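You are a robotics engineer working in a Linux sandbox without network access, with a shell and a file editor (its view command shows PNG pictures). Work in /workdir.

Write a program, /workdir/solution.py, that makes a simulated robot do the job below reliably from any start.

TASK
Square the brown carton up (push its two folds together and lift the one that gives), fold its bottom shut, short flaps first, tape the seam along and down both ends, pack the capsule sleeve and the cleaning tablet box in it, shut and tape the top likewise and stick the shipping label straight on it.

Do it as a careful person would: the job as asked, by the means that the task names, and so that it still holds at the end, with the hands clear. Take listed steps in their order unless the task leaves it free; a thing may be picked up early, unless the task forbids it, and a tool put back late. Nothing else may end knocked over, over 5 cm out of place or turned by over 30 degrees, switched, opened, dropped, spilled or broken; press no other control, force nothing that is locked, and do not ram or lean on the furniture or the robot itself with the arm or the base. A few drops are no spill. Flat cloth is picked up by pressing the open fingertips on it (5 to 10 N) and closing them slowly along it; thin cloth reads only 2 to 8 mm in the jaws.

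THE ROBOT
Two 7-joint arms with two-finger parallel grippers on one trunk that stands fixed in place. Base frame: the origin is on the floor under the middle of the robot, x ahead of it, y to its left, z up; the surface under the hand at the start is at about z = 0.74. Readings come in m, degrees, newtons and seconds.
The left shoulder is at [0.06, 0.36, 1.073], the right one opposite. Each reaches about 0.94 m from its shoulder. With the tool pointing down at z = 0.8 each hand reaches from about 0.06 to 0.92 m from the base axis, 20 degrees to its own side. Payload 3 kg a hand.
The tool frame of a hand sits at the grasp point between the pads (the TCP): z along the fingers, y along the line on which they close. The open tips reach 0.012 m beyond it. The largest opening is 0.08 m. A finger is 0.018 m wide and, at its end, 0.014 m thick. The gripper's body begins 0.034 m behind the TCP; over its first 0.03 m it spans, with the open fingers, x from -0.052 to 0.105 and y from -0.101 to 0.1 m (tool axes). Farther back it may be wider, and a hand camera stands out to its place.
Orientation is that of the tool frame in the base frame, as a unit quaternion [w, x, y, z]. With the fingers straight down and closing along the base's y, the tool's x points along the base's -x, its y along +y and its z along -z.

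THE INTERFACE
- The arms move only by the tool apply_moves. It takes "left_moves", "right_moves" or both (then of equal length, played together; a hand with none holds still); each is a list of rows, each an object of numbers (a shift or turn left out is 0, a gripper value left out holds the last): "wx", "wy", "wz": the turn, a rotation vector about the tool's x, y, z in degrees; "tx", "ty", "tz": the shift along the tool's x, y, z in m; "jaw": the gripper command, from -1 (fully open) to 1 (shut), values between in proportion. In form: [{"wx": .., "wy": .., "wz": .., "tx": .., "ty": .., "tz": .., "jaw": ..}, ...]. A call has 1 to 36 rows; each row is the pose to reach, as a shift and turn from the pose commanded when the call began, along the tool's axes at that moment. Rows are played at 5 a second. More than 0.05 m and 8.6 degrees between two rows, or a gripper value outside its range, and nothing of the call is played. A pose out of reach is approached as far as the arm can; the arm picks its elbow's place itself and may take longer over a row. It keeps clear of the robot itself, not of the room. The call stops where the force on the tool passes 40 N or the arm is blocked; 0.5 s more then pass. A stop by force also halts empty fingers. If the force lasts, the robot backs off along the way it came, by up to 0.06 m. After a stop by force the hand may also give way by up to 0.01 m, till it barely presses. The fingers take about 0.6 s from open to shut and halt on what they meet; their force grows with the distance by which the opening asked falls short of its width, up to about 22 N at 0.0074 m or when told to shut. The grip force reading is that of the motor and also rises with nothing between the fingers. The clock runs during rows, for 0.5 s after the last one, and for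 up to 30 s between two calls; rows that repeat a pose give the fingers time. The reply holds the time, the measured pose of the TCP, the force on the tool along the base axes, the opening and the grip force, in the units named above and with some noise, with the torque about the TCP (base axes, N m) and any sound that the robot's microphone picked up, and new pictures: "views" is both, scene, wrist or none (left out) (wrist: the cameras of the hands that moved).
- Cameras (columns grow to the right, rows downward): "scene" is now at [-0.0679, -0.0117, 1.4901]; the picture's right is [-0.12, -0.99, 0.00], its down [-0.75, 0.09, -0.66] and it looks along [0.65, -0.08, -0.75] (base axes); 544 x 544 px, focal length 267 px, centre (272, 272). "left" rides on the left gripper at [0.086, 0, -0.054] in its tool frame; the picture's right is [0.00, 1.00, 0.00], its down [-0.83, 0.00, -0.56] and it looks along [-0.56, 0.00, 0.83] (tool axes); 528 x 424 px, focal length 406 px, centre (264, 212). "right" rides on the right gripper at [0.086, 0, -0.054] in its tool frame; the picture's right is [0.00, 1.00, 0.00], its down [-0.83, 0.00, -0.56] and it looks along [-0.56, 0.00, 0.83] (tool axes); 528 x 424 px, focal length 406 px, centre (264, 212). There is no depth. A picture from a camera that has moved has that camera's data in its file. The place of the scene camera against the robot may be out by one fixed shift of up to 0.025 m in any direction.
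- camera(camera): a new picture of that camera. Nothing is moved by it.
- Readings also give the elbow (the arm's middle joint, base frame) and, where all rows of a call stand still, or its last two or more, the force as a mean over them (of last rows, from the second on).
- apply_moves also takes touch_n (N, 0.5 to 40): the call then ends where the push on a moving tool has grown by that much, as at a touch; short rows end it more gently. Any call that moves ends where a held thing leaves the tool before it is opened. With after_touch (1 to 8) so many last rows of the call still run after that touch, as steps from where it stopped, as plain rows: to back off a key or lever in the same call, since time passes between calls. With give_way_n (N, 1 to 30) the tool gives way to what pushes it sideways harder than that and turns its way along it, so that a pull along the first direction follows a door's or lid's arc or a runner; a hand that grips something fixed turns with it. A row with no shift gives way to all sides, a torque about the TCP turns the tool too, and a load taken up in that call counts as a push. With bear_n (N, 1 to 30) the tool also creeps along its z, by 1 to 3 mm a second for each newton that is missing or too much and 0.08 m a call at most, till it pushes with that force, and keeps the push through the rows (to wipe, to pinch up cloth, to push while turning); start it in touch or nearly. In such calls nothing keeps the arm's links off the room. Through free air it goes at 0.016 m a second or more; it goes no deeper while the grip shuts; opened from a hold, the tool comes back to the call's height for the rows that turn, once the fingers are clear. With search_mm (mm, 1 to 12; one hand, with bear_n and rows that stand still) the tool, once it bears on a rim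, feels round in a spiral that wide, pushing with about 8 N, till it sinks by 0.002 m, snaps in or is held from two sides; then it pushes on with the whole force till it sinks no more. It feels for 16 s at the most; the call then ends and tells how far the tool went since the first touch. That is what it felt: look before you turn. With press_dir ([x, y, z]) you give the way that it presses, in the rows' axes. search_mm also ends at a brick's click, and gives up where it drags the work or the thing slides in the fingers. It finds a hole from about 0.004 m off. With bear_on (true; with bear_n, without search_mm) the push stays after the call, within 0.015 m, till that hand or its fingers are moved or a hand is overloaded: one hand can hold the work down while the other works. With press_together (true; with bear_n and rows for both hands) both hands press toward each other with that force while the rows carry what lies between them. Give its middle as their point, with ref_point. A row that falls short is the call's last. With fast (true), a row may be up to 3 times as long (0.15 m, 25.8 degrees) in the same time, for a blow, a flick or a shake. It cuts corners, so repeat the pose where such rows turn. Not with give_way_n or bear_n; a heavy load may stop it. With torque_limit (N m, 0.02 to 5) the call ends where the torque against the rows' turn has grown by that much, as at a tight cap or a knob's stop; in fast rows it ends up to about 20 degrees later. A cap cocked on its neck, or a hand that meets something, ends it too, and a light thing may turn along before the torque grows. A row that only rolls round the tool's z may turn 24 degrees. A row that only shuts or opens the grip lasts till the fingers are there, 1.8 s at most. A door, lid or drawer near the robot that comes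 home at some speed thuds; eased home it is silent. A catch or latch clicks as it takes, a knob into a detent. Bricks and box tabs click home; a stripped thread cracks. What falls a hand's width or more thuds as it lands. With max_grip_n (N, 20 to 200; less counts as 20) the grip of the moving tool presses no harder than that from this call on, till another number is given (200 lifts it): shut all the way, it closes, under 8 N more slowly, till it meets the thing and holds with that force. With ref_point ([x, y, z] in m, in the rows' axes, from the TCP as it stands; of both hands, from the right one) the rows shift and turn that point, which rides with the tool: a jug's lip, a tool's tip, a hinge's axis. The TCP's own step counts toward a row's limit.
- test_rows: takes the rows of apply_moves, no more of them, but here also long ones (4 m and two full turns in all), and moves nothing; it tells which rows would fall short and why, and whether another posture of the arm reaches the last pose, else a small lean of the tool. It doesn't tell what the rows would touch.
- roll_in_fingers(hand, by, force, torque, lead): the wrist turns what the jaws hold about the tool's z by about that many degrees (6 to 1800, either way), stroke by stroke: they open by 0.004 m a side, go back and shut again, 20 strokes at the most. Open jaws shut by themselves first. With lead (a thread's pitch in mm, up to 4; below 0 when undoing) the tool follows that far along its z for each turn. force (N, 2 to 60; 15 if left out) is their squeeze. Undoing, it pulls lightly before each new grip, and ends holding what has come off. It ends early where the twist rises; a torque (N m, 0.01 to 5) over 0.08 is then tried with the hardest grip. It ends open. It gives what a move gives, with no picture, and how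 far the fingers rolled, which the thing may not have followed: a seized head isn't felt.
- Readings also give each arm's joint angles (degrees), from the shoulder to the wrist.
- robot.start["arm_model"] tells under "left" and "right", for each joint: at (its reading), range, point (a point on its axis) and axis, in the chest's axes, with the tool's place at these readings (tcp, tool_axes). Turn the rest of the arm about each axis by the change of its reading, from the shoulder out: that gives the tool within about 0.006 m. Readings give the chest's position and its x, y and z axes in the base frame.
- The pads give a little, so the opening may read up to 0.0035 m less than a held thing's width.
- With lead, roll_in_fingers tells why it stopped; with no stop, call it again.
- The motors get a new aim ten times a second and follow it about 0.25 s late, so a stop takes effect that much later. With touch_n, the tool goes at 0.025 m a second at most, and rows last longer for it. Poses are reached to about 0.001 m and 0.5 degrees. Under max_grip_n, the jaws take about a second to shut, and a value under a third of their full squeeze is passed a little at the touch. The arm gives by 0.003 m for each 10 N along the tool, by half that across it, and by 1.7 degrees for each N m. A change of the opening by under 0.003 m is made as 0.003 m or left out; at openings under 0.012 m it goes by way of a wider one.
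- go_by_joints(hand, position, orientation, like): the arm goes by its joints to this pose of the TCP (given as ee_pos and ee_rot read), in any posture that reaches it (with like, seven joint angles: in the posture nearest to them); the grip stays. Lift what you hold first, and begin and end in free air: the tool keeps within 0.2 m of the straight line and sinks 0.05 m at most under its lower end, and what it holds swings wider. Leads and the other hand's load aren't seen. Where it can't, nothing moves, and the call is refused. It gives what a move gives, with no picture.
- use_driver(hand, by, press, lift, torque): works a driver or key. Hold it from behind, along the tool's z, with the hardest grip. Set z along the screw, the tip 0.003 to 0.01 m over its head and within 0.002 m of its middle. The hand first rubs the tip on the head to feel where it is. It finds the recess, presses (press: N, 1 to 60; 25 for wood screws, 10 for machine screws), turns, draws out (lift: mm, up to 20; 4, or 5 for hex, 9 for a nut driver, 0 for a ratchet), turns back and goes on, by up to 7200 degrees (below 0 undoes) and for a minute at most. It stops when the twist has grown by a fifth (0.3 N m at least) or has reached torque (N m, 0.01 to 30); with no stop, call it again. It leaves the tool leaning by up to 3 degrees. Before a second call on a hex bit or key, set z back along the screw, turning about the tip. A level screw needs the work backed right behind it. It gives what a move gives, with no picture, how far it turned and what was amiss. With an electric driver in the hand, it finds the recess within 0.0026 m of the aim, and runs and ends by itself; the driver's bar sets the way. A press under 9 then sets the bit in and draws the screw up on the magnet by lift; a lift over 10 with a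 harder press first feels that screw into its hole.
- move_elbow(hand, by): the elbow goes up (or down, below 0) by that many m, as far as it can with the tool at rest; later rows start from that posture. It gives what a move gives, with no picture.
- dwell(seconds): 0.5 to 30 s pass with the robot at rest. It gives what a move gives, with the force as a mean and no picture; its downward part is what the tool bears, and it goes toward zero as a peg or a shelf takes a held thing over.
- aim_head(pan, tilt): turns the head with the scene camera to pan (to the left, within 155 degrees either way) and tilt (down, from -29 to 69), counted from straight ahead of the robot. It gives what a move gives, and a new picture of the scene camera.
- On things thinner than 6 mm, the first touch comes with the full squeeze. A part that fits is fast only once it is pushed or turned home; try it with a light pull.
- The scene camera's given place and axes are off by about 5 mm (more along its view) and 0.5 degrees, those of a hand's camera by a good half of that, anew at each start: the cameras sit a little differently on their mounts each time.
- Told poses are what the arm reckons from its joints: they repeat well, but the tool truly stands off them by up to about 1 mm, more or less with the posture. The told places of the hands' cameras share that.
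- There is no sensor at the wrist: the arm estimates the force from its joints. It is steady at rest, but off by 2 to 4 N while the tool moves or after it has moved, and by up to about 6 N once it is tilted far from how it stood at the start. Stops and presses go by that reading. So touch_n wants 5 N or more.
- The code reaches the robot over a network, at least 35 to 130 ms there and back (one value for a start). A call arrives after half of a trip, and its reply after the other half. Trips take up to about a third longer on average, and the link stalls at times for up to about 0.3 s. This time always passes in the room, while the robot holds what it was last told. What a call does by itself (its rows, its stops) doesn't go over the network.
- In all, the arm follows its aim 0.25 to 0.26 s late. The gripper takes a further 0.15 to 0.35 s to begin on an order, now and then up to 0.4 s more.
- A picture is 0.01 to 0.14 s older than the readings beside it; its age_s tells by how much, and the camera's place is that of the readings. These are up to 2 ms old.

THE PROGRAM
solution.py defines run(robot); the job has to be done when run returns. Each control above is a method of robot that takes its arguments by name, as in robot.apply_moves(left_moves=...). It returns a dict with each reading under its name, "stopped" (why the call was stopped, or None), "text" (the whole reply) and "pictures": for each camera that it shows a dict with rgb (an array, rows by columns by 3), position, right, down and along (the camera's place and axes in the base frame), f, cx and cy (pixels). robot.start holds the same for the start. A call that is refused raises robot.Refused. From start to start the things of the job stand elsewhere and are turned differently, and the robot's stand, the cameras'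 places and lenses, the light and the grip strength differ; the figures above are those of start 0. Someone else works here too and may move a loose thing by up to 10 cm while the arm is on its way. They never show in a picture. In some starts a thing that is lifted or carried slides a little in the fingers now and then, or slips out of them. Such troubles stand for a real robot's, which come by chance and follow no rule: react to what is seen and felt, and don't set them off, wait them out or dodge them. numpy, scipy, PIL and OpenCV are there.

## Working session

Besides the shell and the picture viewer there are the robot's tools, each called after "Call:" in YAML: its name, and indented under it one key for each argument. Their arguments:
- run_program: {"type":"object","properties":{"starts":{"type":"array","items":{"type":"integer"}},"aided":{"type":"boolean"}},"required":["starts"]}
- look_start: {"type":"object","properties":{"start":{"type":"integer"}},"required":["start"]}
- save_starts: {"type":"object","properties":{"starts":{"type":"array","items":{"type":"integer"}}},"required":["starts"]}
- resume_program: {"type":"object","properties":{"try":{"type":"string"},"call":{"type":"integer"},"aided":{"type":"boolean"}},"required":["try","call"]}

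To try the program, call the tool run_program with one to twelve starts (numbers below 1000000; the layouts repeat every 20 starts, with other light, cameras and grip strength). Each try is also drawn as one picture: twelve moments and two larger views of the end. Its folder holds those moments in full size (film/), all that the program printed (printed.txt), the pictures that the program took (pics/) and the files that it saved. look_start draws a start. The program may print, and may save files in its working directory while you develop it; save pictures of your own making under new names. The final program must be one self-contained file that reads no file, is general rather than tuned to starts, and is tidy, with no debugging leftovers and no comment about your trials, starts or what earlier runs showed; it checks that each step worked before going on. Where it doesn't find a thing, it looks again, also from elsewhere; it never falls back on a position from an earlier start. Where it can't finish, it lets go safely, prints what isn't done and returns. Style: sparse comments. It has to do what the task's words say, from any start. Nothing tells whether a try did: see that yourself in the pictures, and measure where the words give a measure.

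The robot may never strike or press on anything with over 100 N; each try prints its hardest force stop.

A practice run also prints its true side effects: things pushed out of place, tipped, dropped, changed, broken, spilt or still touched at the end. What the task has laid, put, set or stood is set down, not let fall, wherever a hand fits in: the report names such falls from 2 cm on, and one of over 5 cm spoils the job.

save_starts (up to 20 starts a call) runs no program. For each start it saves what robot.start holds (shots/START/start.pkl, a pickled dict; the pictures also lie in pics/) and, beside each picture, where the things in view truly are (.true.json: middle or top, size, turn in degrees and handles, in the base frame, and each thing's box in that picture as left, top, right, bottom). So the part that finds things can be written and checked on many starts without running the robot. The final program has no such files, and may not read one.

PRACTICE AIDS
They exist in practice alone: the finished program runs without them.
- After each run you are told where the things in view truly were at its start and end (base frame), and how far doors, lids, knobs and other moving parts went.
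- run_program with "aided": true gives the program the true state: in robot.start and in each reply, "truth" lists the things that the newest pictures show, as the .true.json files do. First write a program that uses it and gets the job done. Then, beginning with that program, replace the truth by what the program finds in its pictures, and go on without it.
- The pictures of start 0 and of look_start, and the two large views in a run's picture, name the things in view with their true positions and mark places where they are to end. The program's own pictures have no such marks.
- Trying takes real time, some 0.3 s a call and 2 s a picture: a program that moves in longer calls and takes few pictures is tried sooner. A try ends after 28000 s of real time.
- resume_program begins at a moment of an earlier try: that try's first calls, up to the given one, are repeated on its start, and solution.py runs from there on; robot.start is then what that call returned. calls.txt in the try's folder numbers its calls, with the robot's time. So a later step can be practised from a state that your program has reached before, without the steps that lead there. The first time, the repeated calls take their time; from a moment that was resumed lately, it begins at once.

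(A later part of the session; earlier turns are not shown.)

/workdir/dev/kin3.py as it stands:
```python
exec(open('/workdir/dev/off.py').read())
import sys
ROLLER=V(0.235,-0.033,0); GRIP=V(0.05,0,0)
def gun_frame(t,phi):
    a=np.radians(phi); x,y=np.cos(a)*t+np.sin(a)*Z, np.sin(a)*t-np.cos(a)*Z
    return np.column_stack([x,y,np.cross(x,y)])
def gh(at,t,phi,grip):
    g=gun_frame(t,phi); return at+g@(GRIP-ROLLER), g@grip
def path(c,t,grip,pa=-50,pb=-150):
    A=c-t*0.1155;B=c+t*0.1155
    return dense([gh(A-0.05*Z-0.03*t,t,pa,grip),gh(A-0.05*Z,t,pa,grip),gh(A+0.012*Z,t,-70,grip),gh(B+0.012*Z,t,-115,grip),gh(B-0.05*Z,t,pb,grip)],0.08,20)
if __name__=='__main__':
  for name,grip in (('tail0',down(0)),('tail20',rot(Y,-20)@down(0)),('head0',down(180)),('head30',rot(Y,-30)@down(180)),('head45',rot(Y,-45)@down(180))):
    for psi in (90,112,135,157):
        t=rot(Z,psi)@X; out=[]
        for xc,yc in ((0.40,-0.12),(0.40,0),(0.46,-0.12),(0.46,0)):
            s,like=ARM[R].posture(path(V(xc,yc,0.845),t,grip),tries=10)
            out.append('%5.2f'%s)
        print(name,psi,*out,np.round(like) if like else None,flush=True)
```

```bash
cd /workdir; ls; ls dev; cat mk.sh
```

```text
__pycache__
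dev
mk.sh
pics
runs
shots
solution.py
start0
arm.py
crop.py
dbg0.py
dbg1.py
e1.py
kin.py
kin2.py
kin3.py
kin4.py
kin5.py
lib0.py
lib1.py
lib2.py
lib3.py
map.py
mont.py
off.py
sq_test.py
t1.py
tools.py
#!/bin/bash
cd /workdir/dev && cat "$@" > ../solution.py && python3 -m py_compile ../solution.py && echo ok
```

```bash
cd /workdir/dev; cat lib0.py arm.py
```

```text
import numpy as np
import cv2
from scipy.spatial.transform import Rotation as Rot, Slerp

np.set_printoptions(precision=4, suppress=True, linewidth=160)
X, Y, Z = np.eye(3)
L, R = "left", "right"


def V(*a):
    return np.array(a, float)


def unit(v):
    v = np.asarray(v, float)
    return v / np.linalg.norm(v)


def rot(axis, deg):
    return Rot.from_rotvec(unit(axis) * np.radians(deg)).as_matrix()


def frame(z, x=None, y=None):
    z = unit(z)
    if x is not None:
        x = unit(x - z * np.dot(x, z))
        y = np.cross(z, x)
    else:
        y = unit(y - z * np.dot(y, z))
        x = np.cross(y, z)
    return np.column_stack([x, y, z])


def down(yaw=0.0):
    return rot(Z, yaw) @ np.diag([-1.0, 1.0, -1.0])


def angle_between(a, b):
    return np.degrees(Rot.from_matrix(a.T @ b).magnitude())


def to_quat(m):
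    x, y, z, w = Rot.from_matrix(m).as_quat()
    return [float(w), float(x), float(y), float(z)]


def from_quat(q):
    return Rot.from_quat([q[1], q[2], q[3], q[0]]).as_matrix()


def jaw_for(gap):
    return float(np.clip(1 - gap / 0.04, -1, 1))


class Bot:
    def __init__(self, robot):
        self.robot = robot
        self.cmd = {}
        self.take(robot.start)
        for h in (L, R):
            self.cmd[h] = (self.pos(h), self.rot(h))

    def take(self, reply):
        self.last = reply
        return reply

    def pos(self, h):
        return np.array(self.last[h + "_ee_pos"], float)

    def rot(self, h):
        return from_quat(self.last[h + "_ee_rot"])

    def force(self, h):
        return np.array(self.last[h + "_contact_force"], float)

    def gap(self, h):
        return float(self.last[h + "_finger_gap"])

    def joints(self, h):
        return np.array(self.last[h + "_joint angles"], float)

    def rows(self, h, poses):
        p0, r0 = self.cmd[h]
        out = []
        for p, r, jaw in poses:
            t = r0.T @ (p - p0)
            w = np.degrees(Rot.from_matrix(r0.T @ r).as_rotvec())
            row = dict(zip(("tx", "ty", "tz", "wx", "wy", "wz"), map(float, (*t, *w))))
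            if jaw is not None:
                row["jaw"] = jaw
            out.append(row)
        return out

    def play(self, paths, **opts):
        n = max(len(v) for v in paths.values())
        paths = {h: list(v) + [v[-1]] * (n - len(v)) for h, v in paths.items()}
        for i in range(0, n, 36):
            args = {h + "_moves": self.rows(h, v[i:i + 36]) for h, v in paths.items()}
            reply = self.take(self.robot.apply_moves(**args, **opts))
            for h, v in paths.items():
                p, r, _ = v[i:i + 36][-1]
                self.cmd[h] = (p, r)
                if reply["stopped"] or np.linalg.norm(self.pos(h) - p) > 0.012 or angle_between(self.rot(h), r) > 5:
                    self.cmd[h] = (self.pos(h), self.rot(h))
            if reply["stopped"]:
                print("STOP", reply["stopped"][:90])
                break
        return reply

    def line(self, a, b, step=0.04, turn=8.0, jaw=None, n=1):
        n = max(n, int(np.ceil(np.linalg.norm(b[0] - a[0]) / step)), int(np.ceil(angle_between(a[1], b[1]) / turn)))
        s = Slerp([0, 1], Rot.from_matrix([a[1], b[1]]))
        return [(a[0] + (b[0] - a[0]) * k / n, s(k / n).as_matrix(), jaw) for k in range(1, n + 1)]

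    def route(self, h, *poses, step=0.04, turn=8.0, gap=None):
        at, out = self.cmd[h], []
        for p, r in poses:
            to = (np.array(at[0] if p is None else p, float), at[1] if r is None else r)
            out += self.line(at, to, step, turn, None if gap is None else jaw_for(gap))
            at = to
        return out

    def go(self, h, p=None, r=None, step=0.04, turn=8.0, gap=None, **opts):
        return self.play({h: self.route(h, (p, r), step=step, turn=turn, gap=gap)}, **opts)

    def sync(self, *hands):
        for h in hands:
            self.cmd[h] = (self.pos(h), self.rot(h))

    def glide(self, h, *poses, speed=0.04, gap=None):
        path = self.route(h, *poses, step=speed, gap=gap)
        a, (p, r, jaw) = (path[-2] if len(path) > 1 else self.cmd[h]), path[-1]
        s = Slerp([0, 1], Rot.from_matrix([a[1], r]))
        return path[:-1] + [(a[0] + (p - a[0]) * k, s(k).as_matrix(), jaw) for k in (0.6, 0.9, 1.0)]

    def move(self, h, *poses, speed=0.04, gap=None, **opts):
        self.sync(h)
        return self.play({h: self.glide(h, *poses, speed=speed, gap=gap)}, **opts)

    def move2(self, left, right, speed=0.04, gaps=(None, None), **opts):
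        self.sync(L, R)
        return self.play({L: self.glide(L, *left, speed=speed, gap=gaps[0]), R: self.glide(R, *right, speed=speed, gap=gaps[1])}, **opts)

    def picture(self, cam):
        return self.robot.camera(camera=cam)["pictures"][cam]


CAM_AT = V(0.086, 0, -0.054)
CAM_AXES = np.column_stack([V(0, 1, 0), V(-0.8264, 0, -0.5631), V(-0.5631, 0, 0.8264)])


def view_pose(eye, target, up):
    along = unit(np.asarray(target) - eye)
    c = frame(along, y=-np.asarray(up, float))
    r = c @ CAM_AXES.T
    return eye - r @ CAM_AT, r


def by_joints(b, h, p, r, like):
    b.take(b.robot.go_by_joints(hand=h, position=[float(v) for v in p], orientation=to_quat(r), like=[float(v) for v in like]))
    b.cmd[h] = (np.array(p, float), r)
    if b.last["stopped"]:
        print("STOP", b.last["stopped"][:90])
        b.sync(h)


def turn_matrix(axis, angle):
    x, y, z = axis
    k = np.array([[0, -z, y], [z, 0, -x], [-y, x, 0]])
    return np.eye(3) + np.sin(angle) * k + (1 - np.cos(angle)) * k @ k


class Arm:
    """Kinematics, to choose postures that keep the elbow up and the joints off their limits."""

    def __init__(self, model, chest):
        self.q0 = np.radians(model["at"])
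        self.low, self.high = np.radians(model["range"]).T
        self.points = np.array(model["point"]) + chest
        self.axes = np.array([unit(a) for a in model["axis"]])
        self.tcp = np.array(model["tcp"]) + chest
        self.tool = Rot.from_matrix(np.array(model["tool_axes"]).T).as_matrix()

    def forward(self, q):
        r, t, points, axes = np.eye(3), np.zeros(3), [], []
        for point, axis, angle in zip(self.points, self.axes, q - self.q0):
            points.append(r @ point + t)
            axes.append(r @ axis)
            m = turn_matrix(axes[-1], angle)
            r, t = m @ r, m @ (t - points[-1]) + points[-1]
        p, points, axes = r @ self.tcp + t, np.array(points), np.array(axes)
        return p, r @ self.tool, points, np.vstack([np.cross(axes, p - points).T, 0.3 * axes.T])

    def solve(self, p, r, q, rounds):
        for _ in range(rounds):
            at, tool, points, jac = self.forward(q)
            miss = np.r_[p - at, 0.3 * Rot.from_matrix(r @ tool.T).as_rotvec()]
            if np.linalg.norm(miss) < 2e-4:
                break
            dq = jac.T @ np.linalg.solve(jac @ jac.T + 1e-4 * np.eye(6), miss)
            q = np.clip(q + dq * min(1, 0.4 / abs(dq).max()), self.low, self.high)
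        return q, np.linalg.norm(miss), points, jac

    def rate(self, poses, q):
        worst = 1.5
        for p, r in poses:
            q, miss, points, jac = self.solve(p, r, q, 12)
            margin = np.degrees(np.minimum(q - self.low, self.high - q)).min()
            worst = min(worst, margin / 25, np.linalg.svd(jac, compute_uv=False)[-1] / 0.08,
                        (points[3][2] - 1.1) / 0.15, 1.6 - 300 * miss)
        return worst, q

    def posture(self, poses, tries=24):
        rng = np.random.default_rng(0)
        rated = []
        for _ in range(tries):
            q = np.radians([30, 10, 0, 130, 0, 60, -45] + rng.normal(size=7) * [40, 20, 40, 15, 70, 25, 70])
            q, miss, _, _ = self.solve(*poses[0], np.clip(q, self.low, self.high), 40)
            if miss < 1e-3:
                rated.append((self.rate(poses, q)[0] - 0.1 * abs(q[2]), list(np.degrees(q))))
        return max(rated) if rated else (-9, None)
```

```bash
cd /workdir/dev; cat dbg0.py; head -c 2500 dbg1.py; echo; echo ......; cat lib1.py lib2.py lib3.py sq_test.py e1.py
```

```text
def truth(b, cam=None):
    r = b.robot.camera(camera=cam) if cam else b.last
    return {t["name"].replace("brown carton ", ""): t for t in r.get("truth", [])}


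def report(b, tag, cam="scene"):
    T = truth(b, cam)
    s = " ".join(f"{''.join(w[0] for w in n.replace(' flap','').split())}={t['now']:.0f}" for n, t in sorted(T.items()) if "now" in t)
    c = T.get("brown carton")
    print(f"[{tag}] t={b.last['time_s']:.0f} FL={b.force(L)} FR={b.force(R)} {s}", (c["centre"], c["yaw"], c["tilt"]) if c else "")
    return T


def flaps(b, T=None):
    T = T or truth(b)
    return " ".join(f"{n[0]}{n.split()[1][0]}={t['now']:.0f}" for n, t in sorted(T.items()) if "now" in t)


def sounds(b):
    return [l for l in b.last["text"].split("\n") if "sound" in l or "hear" in l]


MODEL = {'left': {'at': [29.04, -2.77, 5.62, 129.9, 0.35, 52.86, 34.46], 'range': [[-164.0, 164.0], [-99.0, 99.0], [-164.0, 164.0], [6.0, 174.0], [-164.0, 164.0], [-33.0, 179.0], [-209.0, 119.0]], 'point': [[0.06, 0.36, 0.0], [0.06, 0.36, 0.0], [0.0467, 0.3674, 0.3156], [0.1144, 0.3205, 0.3196], [0.4076, 0.1188, 0.1535], [0.4076, 0.1188, 0.1535], [0.4802, 0.069, 0.0464]], 'axis': [[0.0, 0.0, -1.0], [0.4854, 0.8743, 0.0], [0.0422, -0.0234, -0.9988], [0.5686, 0.8226, 0.0047], [-0.6573, 0.4509, 0.6039], [0.5656, 0.8247, -0.0002], [0.0002, 0.0, 1.0]], 'tcp': [0.4802, 0.069, -0.0536], 'tool_axes': [[-1.0, -0.0004, 0.0002], [-0.0004, 1.0, 0.0], [-0.0002, 0.0, -1.0]]}, 'right': {'at': [2.33, 3.05, -0.31, 125.91, -0.02, 51.08, 2.12], 'range': [[-164.0, 164.0], [-99.0, 99.0], [-164.0, 164.0], [6.0, 174.0], [-164.0, 164.0], [-33.0, 179.0], [-209.0, 119.0]], 'point': [[0.06, -0.36, 0.0], [0.06, -0.36, 0.0], [0.0768, -0.3593, 0.3156], [0.1592, -0.3564, 0.3112], [0.5094, -0.3441, 0.1339], [0.5094, -0.3441, 0.1339], [0.5973, -0.3411, 0.0268]], 'axis': [[0.0, 0.0, 1.0], [-0.0407, 0.9992, 0.0], [0.0532, 0.0022, 0.9986], [-0.0352, 0.9994, -0.0003], [0.7771, 0.0272, -0.6288], [-0.0354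, 0.9994, -0.0006], [-0.0006, -0.0006, -1.0]], 'tcp': [0.5972, -0.3411, -0.0732], 'tool_axes': [[-1.0, 0.0016, 0.0006], [0.0016, 1.0, -0.0006], [-0.0006, -0.0006, -1.0]]}}
ARM = {h: Arm(MODEL[h], V(0, 0, 1.073)) for h in (L, R)}


def dense(poses, step=0.06, turn=15):
    out = [poses[0]]
    for a, c in zip(poses, poses[1:]):
        out += [q[:2] for q in Bot.line(None, a, c, step, turn)]
    return out


def enter(b, h, poses, good=0.6):
    """Go to poses[0] in a posture that suits all of poses."""
    b.sync(h)
    arm = ARM[h]
    now, _ = arm.rate(dense([b.cmd[h]] + list(poses)), np.radians(b.joints(h)))
    best, like = (0, None) if now >= 0.9 else arm.posture(dense(list(poses)))
    if now >= min(0.9, best - 0.15):
        print("enter", h, "rows %.2f" % now)
        b.move(h, poses[0])
    else:
        print("enter", h, "joints %.2f > %.2f" % (best, now), np.round(like))
        by_joints(b, h, *poses[0], like)


def carton_truth(b, T=None):
    """centre, H axis (to the top), pitch"""
    T = T or truth(b)
    for side in ("left", "right", "back", "front"):
        if f"{side} top flap" in T and f"{side} bottom flap" in T:
            a, c = np.array(T[f"{side} top flap"]["pivot"]), np.array(T[f"{side} bottom flap"]["pivot"])
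            ax = unit(a - c)
            return side, (
......

TABLE = 0.74
SIDE = {L: 1, R: -1}
TIP = [V(x, y, 0.012) for x in (-0.009, 0.009) for y in (-0.014, 0.014)]


def ramp(x, a, b):
    return float(np.clip((x - a) / (b - a), 0, 1))


def ease(k):
    return k * k * (3 - 2 * k)


def touch(at, r, toward, gap=0.0, finger=0):
    """Pose whose leading fingertip corner, edge or face, seen along `toward`, lies at `at`."""
    corners = np.array([r @ V(x, side * (gap / 2 + y), 0.012) for x in (-0.009, 0.009) for y in (0, 0.014)
                        for side in (-1, 1) if side * finger >= 0])
    depth = corners @ toward
    weight = np.exp((depth - depth.max()) / 0.0007)
    lead = weight @ corners / weight.sum()
    return at - lead - toward * (depth.max() - lead @ toward), r


def clamp_pose(h, at, turn, half):
    s = SIDE[h]
    r = turn @ rot(X, s * 28) @ frame(-s * Y, x=Z) @ rot(X, -10 * s)
    return touch(at + turn @ (s * half * Y), r, turn @ (-s * Y))


def both(b, f, ks, **opts):
    return b.play({h: [(*f(h, k), None) for k in ks] for h in (L, R)}, **opts)


def flip(b, c0, c1, off, rho0, rho1, yaw0=0, yaw1=0, squeeze=0.002):
    def pose(h, k, lift=0, half=0.1035 - squeeze, up=0):
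        yaw = rot(Z, yaw0 + (yaw1 - yaw0) * k)
        c = c0 + (c1 - c0) * k
        c = c + Z * lift * (TABLE + 0.155 - c[2])
        d = (rho1 - rho0) * k
        return clamp_pose(h, c + yaw @ rot(Y, d) @ off + up * Z, yaw @ rot(Y, rho0 + d), half)
    for h in (L, R):
        enter(b, h, [pose(h, 0, half=0.15, up=0.16), pose(h, 0, half=0.12), pose(h, 0, 1), pose(h, 0.5, 1), pose(h, 1, 1), pose(h, 1)])
    b.move2([pose(L, 0, half=0.122)], [pose(R, 0, half=0.122)], gaps=(0, 0))
    print("pre", b.force(L), b.force(R), b.joints(L), b.joints(R))
    both(b, lambda h, x: pose(h, 0, half=x), [0.116, 0.111, 0.107, 0.105, 0.1035, 0.1035 - squeeze, 0.1035 - squeeze])
    print("squeezed", b.force(L), b.force(R))
    both(b, lambda h, k: pose(h, 0, ease(k)), np.linspace(0, 1, 7)[1:])
    both(b, lambda h, k: pose(h, ease(k), 1), np.linspace(0, 1, 25)[1:])
    print("turned", b.force(L), b.force(R), b.joints(L), b.joints(R), carton_truth(b))
    both(b, lambda h, k: pose(h, 1, 1 - ease(k)), np.linspace(0, 1, 9)[1:])
    print("down", b.force(L), b.force(R), carton_truth(b))
    both(b, lambda h, x: pose(h, 1, half=x), [0.104, 0.107, 0.115, 0.125])
    both(b, lambda h, u: pose(h, 1, half=0.125 + u / 3, up=u), [0.03, 0.06, 0.09, 0.12])
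    report(b, "flipped")
    print(carton_truth(b))

GRIP = V(0.05, 0, 0)
ROLLER = V(0.235, -0.033, 0)
HOLD = rot(Y, -17.5) @ down(0)


def gun_hand(at, t, phi):
    a = np.radians(phi)
    x, y = np.cos(a) * t + np.sin(a) * Z, np.sin(a) * t - np.cos(a) * Z
    g = np.column_stack([x, y, np.cross(x, y)])
    return at + g @ (GRIP - ROLLER), g @ HOLD


def gun_truth(b, T=None):
    t = (T or truth(b)).get("red tape gun")
    if not t:
        return None
    g = b.rot(R) @ HOLD.T
    h, c = (g.T @ (np.array(v) - b.pos(R)) for v in (t["handles"][0], t["centre"]))
    d = c - h
    return "sag %.1f yaw %.1f handle %s" % (np.degrees(np.arctan2(-d[2], d[0])), np.degrees(np.arctan2(d[1], d[0])) - 10.3, (h * 1000).round())


def pick_gun(b, at, yaw):
    p, r = at + rot(Z, yaw) @ GRIP, rot(Z, yaw) @ HOLD
    enter(b, R, [(p + 0.2 * Z, r), (p, r)])
    b.move(R, (p + 0.05 * Z, r), gap=0.05)
    b.move(R, (p, r), speed=0.02)
    print("at", b.force(R), b.joints(R))
    b.go(R, gap=0)
    b.play({R: [(p, r, 1.0)] * 4})
    print("grip", b.gap(R), b.last["right_finger_force"], b.force(R), gun_truth(b))
    b.move(R, (p + 0.03 * Z, r), (p + 0.22 * Z, r), speed=0.045)
    b.take(b.robot.dwell(seconds=1))
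    print("lifted", b.gap(R), b.force(R), b.last["right_ft_torque"], gun_truth(b))

def flap_pose(hinge, inward, theta, r, d=0.04, off=0.0, gap=0.0, finger=0):
    a = np.radians(theta)
    n = np.sin(a) * Z - np.cos(a) * inward
    return touch(hinge + d * (np.cos(a) * Z + np.sin(a) * inward) + (0.00175 + off) * n, r, -n, gap, finger)


def swing(b, h, c0, yaw0, c1, yaw1, side):
    """Turn the carton on the table by one of its standing long flaps; yaw 0: long axis along y."""
    def pose(k, up=0):
        yaw = yaw0 + (yaw1 - yaw0) * k
        return c0 + (c1 - c0) * k + rot(Z, yaw) @ V(side * 0.072, 0, 0.106 + up), down(yaw - 90 * SIDE[h])
    enter(b, h, [pose(0, 0.06), pose(0), pose(0.5), pose(1), pose(1, 0.06)])
    b.move(h, pose(0), gap=0.04, speed=0.03)
    b.play({h: [(*pose(0), 1.0)] * 6})
    print("pinch", b.gap(h), b.force(h))
    b.play({h: [(*pose(ease(k)), None) for k in np.linspace(0, 1, 25)[1:]]})
    print("swung", b.gap(h), b.force(h), flaps(b))
    b.play({h: [(*pose(1), jaw_for(0.04))] * 4})
    b.move(h, pose(1, 0.06))

def ramp(x, a, b):
    return float(np.clip((x - a) / (b - a), 0, 1))


def run(robot):
    b = Bot(robot)
    zt = 0.74
    G = 0.046
    HOOK = V(0, -G / 2, 0.012)
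    def state():
        T = truth(b)
        w = T.get("back wall") or {}
        return f'{180 - w.get("now", 0):.1f} {w.get("pivot")} {b.pos(R) + b.rot(R) @ HOOK} {b.force(R)} {b.force(L)} {(T.get("front bottom flap") or {}).get("pivot")}'
    def left(y, tilt, up=0):
        r = rot(X, -tilt) @ down(-90)
        return V(0.445, y, zt + up + 0.001 + 0.018 * np.sin(np.radians(tilt))) - r @ V(-0.009, 0, 0.012), r
    def right(p, tilt):
        r = rot(X, tilt) @ down(0)
        return p - r @ HOOK, r
    pl, rl = left(0.06, 7)
    pr, rr = right(V(0.445, -0.298, zt + 0.008), 10)
    b.move2([(pl + 0.02 * Z, rl)], [(pr + 0.02 * Z, rr)], gaps=(0, G))
    b.move2([(pl, rl)], [(pr, rr)], speed=0.006)
    b.go(L, *left(0.05, 7), step=0.004)
    for k in range(12):
        b.go(R, b.cmd[R][0] + V(0, 0.003 if k else 0.012, 0))
        if b.force(R)[1] < -20:
            break
    print(state(), b.gap(R))
    c0 = b.cmd[R][0] + rr @ HOOK
    squeeze = c0[1] + 0.29
    def arc(a, press=0.003):
        s = np.radians(a)
        shift = -0.06 * ramp(a, 30, 75)
        p = c0 + V(0, 0.14 * (1 - np.cos(s)) + shift, 0.14 * (np.sin(s) - 0.035))
        tilt = 10 - 5 * ramp(a, 55, 85) - 5 * ramp(a, 100, 120)
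        p += V(0, -squeeze + 0.002, 0) * ramp(a, 5, 30)
        p += V(0, 0, (0.004 - G * np.sin(np.radians(tilt)) - press) * ramp(a, 70, 95))
        guard = max(0, 0.01 - 0.08 / np.tan(np.radians(min(a, 105)))) + 0.1 * ramp(a, 105, 130)
        return left(0.05 + shift + guard, 7 + 26 * ramp(a, 30, 70), 0.003 * ramp(a, 15, 30) + 0.12 * ramp(a, 105, 135)), right(p, tilt)
    last = 2
    for a in (20, 45, 70, 82, 92, 105, 120, 140, 156):
        ps = [arc(k) for k in np.linspace(last, a, 6)[1:]]
        rep = b.play({L: [(*q[0], None) for q in ps], R: [(*q[1], None) for q in ps]})
        last = a
        print(a, state())
        if a in (70,):
            report(b, "pic")
        if rep["stopped"]:
            return
    for a in (140, 120, 105):
        ps = [arc(k, -0.001) for k in np.linspace(last, a, 5)[1:]]
        b.play({R: [(*q[1], None) for q in ps]})
        last = a
        print(a, state())
    b.go(R, b.cmd[R][0] + V(0, -0.02, 0.02), step=0.005)
    report(b, "released")

def run(robot):
    b = Bot(robot)
    b.move(R, (b.pos(R) + V(0, 0, 0.1), None), (b.pos(R) + V(0.2, -0.25, 0.1), None), speed=0.03)
    print(gun_truth(b, report(b, "")))
    b.move(L, (b.pos(L) + V(0, 0.03, 0.12), None))
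    enter(b, L, [view_pose(V(0.24, 0.03, 1.0), V(0.37, -0.03, 0.89), (0, 0, 1))])
    b.picture(L)
    b.move(L, (b.pos(L) + V(0.1, 0, 0.12), None))
    enter(b, L, [view_pose(V(0.67, 0.1, 1.03), V(0.55, -0.03, 0.89), (0, 0, -1))])
    b.picture(L)
    print(list(truth(b)))
```

```bash
cd /workdir/dev; cat off.py kin5.py; cat map.py | head -50; cat tools.py
```

```text
import numpy as np, time
for f in ('lib0.py','arm.py','dbg1.py','lib1.py'): exec(open('/workdir/dev/'+f).read())
def box(x,y,z): return [V(a,b,-c) for a in x for b in y for c in z]
HAND=np.array(box((-.022,.022),(-.103,.103),(.034,.11))+box((.08,.108),(-.013,.013),(.05,.082))+box((-.03,-.052),(-.016,.016),(.043,.08))+[V(.044*np.cos(a),.044*np.sin(a),-z) for a in np.arange(8)*np.pi/4 for z in (.11,.22)])
CORN=[V(x,y,0.012) for x in (-0.009,0.009) for y in (-0.014,0.014)]
def hp(h,c,rho,gam,up,skew):
    s=SIDE[h]
    r=rot(Y,rho)@rot(X,s*gam)@frame(-s*Y,x=Z*up)@rot(X,skew*s)
    return c+s*0.1035*Y-max((r@k for k in CORN),key=lambda k:-s*k[1]),r
exec(open('/workdir/dev/kin3.py').read().split("if __name__")[0])
def seg(a,b,r,n): return [(*(a+(b-a)*k),r) for k in np.linspace(0,1,n)]
def spheres(h,q):
    p,r,pts,_=ARM[h].forward(q); T=lambda *v:p+r@V(*v)
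    return np.array(seg(pts[0],pts[2],.065,5)+seg(pts[3],pts[4],.06,8)+seg(pts[4],T(0,0,-.207),.055,3)+seg(T(0,0,-.207),T(0,0,-.12),.046,3)
      +seg(T(0,-.08,-.057),T(0,.08,-.057),.024,7)+seg(T(0,-.08,-.088),T(0,.08,-.088),.024,7)+seg(T(.094,0,-.066),T(.094,0,-.066),.022,1)+seg(T(-.036,0,-.06),T(-.036,0,-.06),.022,1)+seg(T(0,0,0),T(0,0,-.03),.016,2))
def gunsph(p,r,HOLD):
    g=r@HOLD.T; T=lambda *v:p+g@(V(*v)-GRIP)
    return np.array([(*T(.13+.03*np.cos(a),.026+.03*np.sin(a),0),.031) for a in np.arange(8)*np.pi/4]+seg(T(.235,-.033,-.015),T(.235,-.033,.015),.014,3)+seg(T(.22,-.025,-.015),T(.1,-.01,-.015),.016,5)+seg(T(-.05,0,0),T(.07,0,0),.016,5))
def clear(a,b): return (np.linalg.norm(a[:,None,:3]-b[None,:,:3],axis=2)-a[:,None,3]-b[None,:,3]).min()
def margin(h,q): A=ARM[h]; return np.degrees(np.minimum(q-A.low,A.high-q)).min()
HOLD=rot(Y,-17.5)@down(0)
def tpath(c,t):
    A=c-t*0.1155;B=c+t*0.1155
    return [gh(A-0.055*Z-0.03*t,t,-85,HOLD),gh(A-0.055*Z,t,-85,HOLD),gh(A+0.012*Z,t,-85,HOLD),gh(c-0.04*t+0.012*Z,t,-85,HOLD),gh(c+0.03*t+0.012*Z,t,-110,HOLD),gh(B+0.012*Z,t,-141,HOLD),gh(B-0.055*Z,t,-141,HOLD),gh(B-0.075*Z+0.015*t,t,-110,HOLD)]
if __name__=='__main__':
  for psi in (200,215,225,240,255):
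    t=rot(Z,psi)@X; u=np.cross(t,Z)
    for c in (V(0.38,-0.12,0.845),V(0.38,0,0.914),V(0.5,-0.15,0.914),V(0.5,0,0.845)):
        P=tpath(c,t); q=np.radians([10,35,5,100,70,100,70]); m=[];xs=0;qs=[]
        for a,b_ in zip([P[0]]+P,P):
            for p,r in dense([a,b_]): q,miss,pts,jac=ARM[R].solve(p,r,q,60)
            m.append(margin(R,q) if miss<1e-3 else -miss*1000); s=spheres(R,q); xs=max(xs,(s[:,0]+s[:,3]-0.72*np.clip(s[:,2]-s[:,3]*0.6-0.74,0,1)+np.where(s[:,2]-s[:,3]>1.01,-9,0)).max()); qs.append(q)
        # left: straddle at B end, then side hold
        ps=touch(c+0.07*t,rot(Z,psi-180)@rot(Y,-10)@down(0),-Z,0.036); ql,ms,_,_=ARM[L].solve(*ps,np.radians([50,10,0,130,0,50,0]),80)
        c1=min(clear(np.vstack([spheres(R,qs[i]),gunsph(*P[i],HOLD)]),spheres(L,ql)) for i in range(4))
        p2=touch(c+0.055*u,rot(Z,psi-180)@rot(X,-35)@down(0),-Z,0); q2,ms2,_,_=ARM[L].solve(*p2,ql,80)
        c2=min(clear(np.vstack([spheres(R,qs[i]),gunsph(*P[i],HOLD)]),spheres(L,q2)) for i in range(3,8))
        print(psi,c,'minmargin %.0f'%min(m),'foot>%.2f'%xs,np.degrees(qs[1]).round(),np.degrees(qs[6]).round(),'L %.0f %.3f | %.0f %.3f'%(margin(L,ql)-ms*1e3,c1,margin(L,q2)-ms2*1e3,c2))
import json,glob,numpy as np
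from PIL import Image, ImageDraw
S=330
def things(i):
    T={}
    for f in sorted(glob.glob(f'/workdir/shots/{i}/pics/*.true.json')):
        for t in json.load(open(f))['things']: T[t['name']]=t
    return T
if __name__=='__main__':
  M=Image.new('RGB',(4*430,5*270),'white')
  for i in range(20):
    im=Image.new('RGB',(426,266),(225,230,240)); d=ImageDraw.Draw(im)
    def px(x,y): return (213-y*S, 266-(x-0.18)*S)
    for g in np.arange(-0.6,0.61,0.1): d.line([px(0,g),px(1,g)],fill=(150,150,150) if abs(g)<1e-6 else (205,205,215))
    for g in np.arange(0.2,1,0.1): d.line([px(g,-1),px(g,1)],fill=(150,150,150) if abs(g-0.5)<1e-6 else (205,205,215))
    def rect(c,s,yaw,col):
        a=np.radians(yaw); u=np.array([np.cos(a),np.sin(a)]); v=np.array([-u[1],u[0]])
        d.polygon([px(*(np.array(c[:2])+u*s[0]/2*k+v*s[1]/2*l)) for k,l in ((1,1),(1,-1),(-1,-1),(-1,1))],outline=col)
    T=things(i)
    for n,t in T.items():
        if 'size' in t and 'centre' in t and 'carton' not in n:
            rect(t['centre'],t['size'],t['yaw'],'red' if 'gun' in n else 'purple' if 'sleeve' in n else 'blue' if 'tablet' in n else 'black')
    t=T.get('brown carton back wall')
    if t:
        a=np.radians(np.degrees(np.arctan2(t['axis'][1],t['axis'][0]))+90)
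        u=np.array([np.cos(a),np.sin(a)])
        rect(np.array(t['centre'][:2])-u*0.07,(0.34,0.24),np.degrees(a),'brown')
    d.text((3,3),str(i),fill='black')
    M.paste(im,((i%4)*430,(i//4)*270))
  M.save('/workdir/pics/map.png')
import json, numpy as np, cv2
from PIL import Image, ImageDraw
def load(png):
    d=json.load(open(png[:-4]+'.json'))
    p={k:(np.array(v,float) if isinstance(v,list) else v) for k,v in d.items()}
    p['rgb']=np.array(Image.open(png).convert('RGB'))
    return p
def project(p,P):
    d=np.asarray(P)-p['position']
    z=d@p['along']
    return np.stack([p['cx']+p['f']*(d@p['right'])/z,p['cy']+p['f']*(d@p['down'])/z],-1)
def ray(p,u,v):
    return p['along']+p['right']*(u-p['cx'])/p['f']+p['down']*(v-p['cy'])/p['f']
def onz(p,u,v,z):
    r=ray(p,u,v); return p['position']+r*(z-p['position'][2])/r[2]
def rectify(p,o,ex,ey,xr,yr,res,grid=0.01,lab=2):
    xs=np.arange(xr[0],xr[1],res); ys=np.arange(yr[1],yr[0],-res)
    P=np.asarray(o)+xs[None,:,None]*np.asarray(ex)+ys[:,None,None]*np.asarray(ey)
    uv=(project(p,P)-0.5).astype(np.float32)
    im=Image.fromarray(cv2.remap(p['rgb'],uv[...,0],uv[...,1],cv2.INTER_CUBIC))
    d=ImageDraw.Draw(im,'RGBA')
    if grid:
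        for k in range(int(np.ceil(xr[0]/grid)),int(xr[1]/grid)+1):
            u=(k*grid-xr[0])/res; d.line([(u,0),(u,im.height)],fill=(255,255,0,110 if k%5==0 else 45))
            if k%lab==0: d.text((u+1,0),f'{k*grid*1000:.0f}',fill=(255,255,0))
        for k in range(int(np.ceil(yr[0]/grid)),int(yr[1]/grid)+1):
            v=(yr[1]-k*grid)/res; d.line([(0,v),(im.width,v)],fill=(255,255,0,110 if k%5==0 else 45))
            if k%lab==0: d.text((0,v),f'{k*grid*1000:.0f}',fill=(255,255,0))
    return im
def stack(ims,cols=1):
    W=max(i.width for i in ims);H=max(i.height for i in ims)
    m=Image.new('RGB',(W*cols,H*((len(ims)+cols-1)//cols)))
    for j,im in enumerate(ims): m.paste(im,((j%cols)*W,(j//cols)*H))
    return m
```

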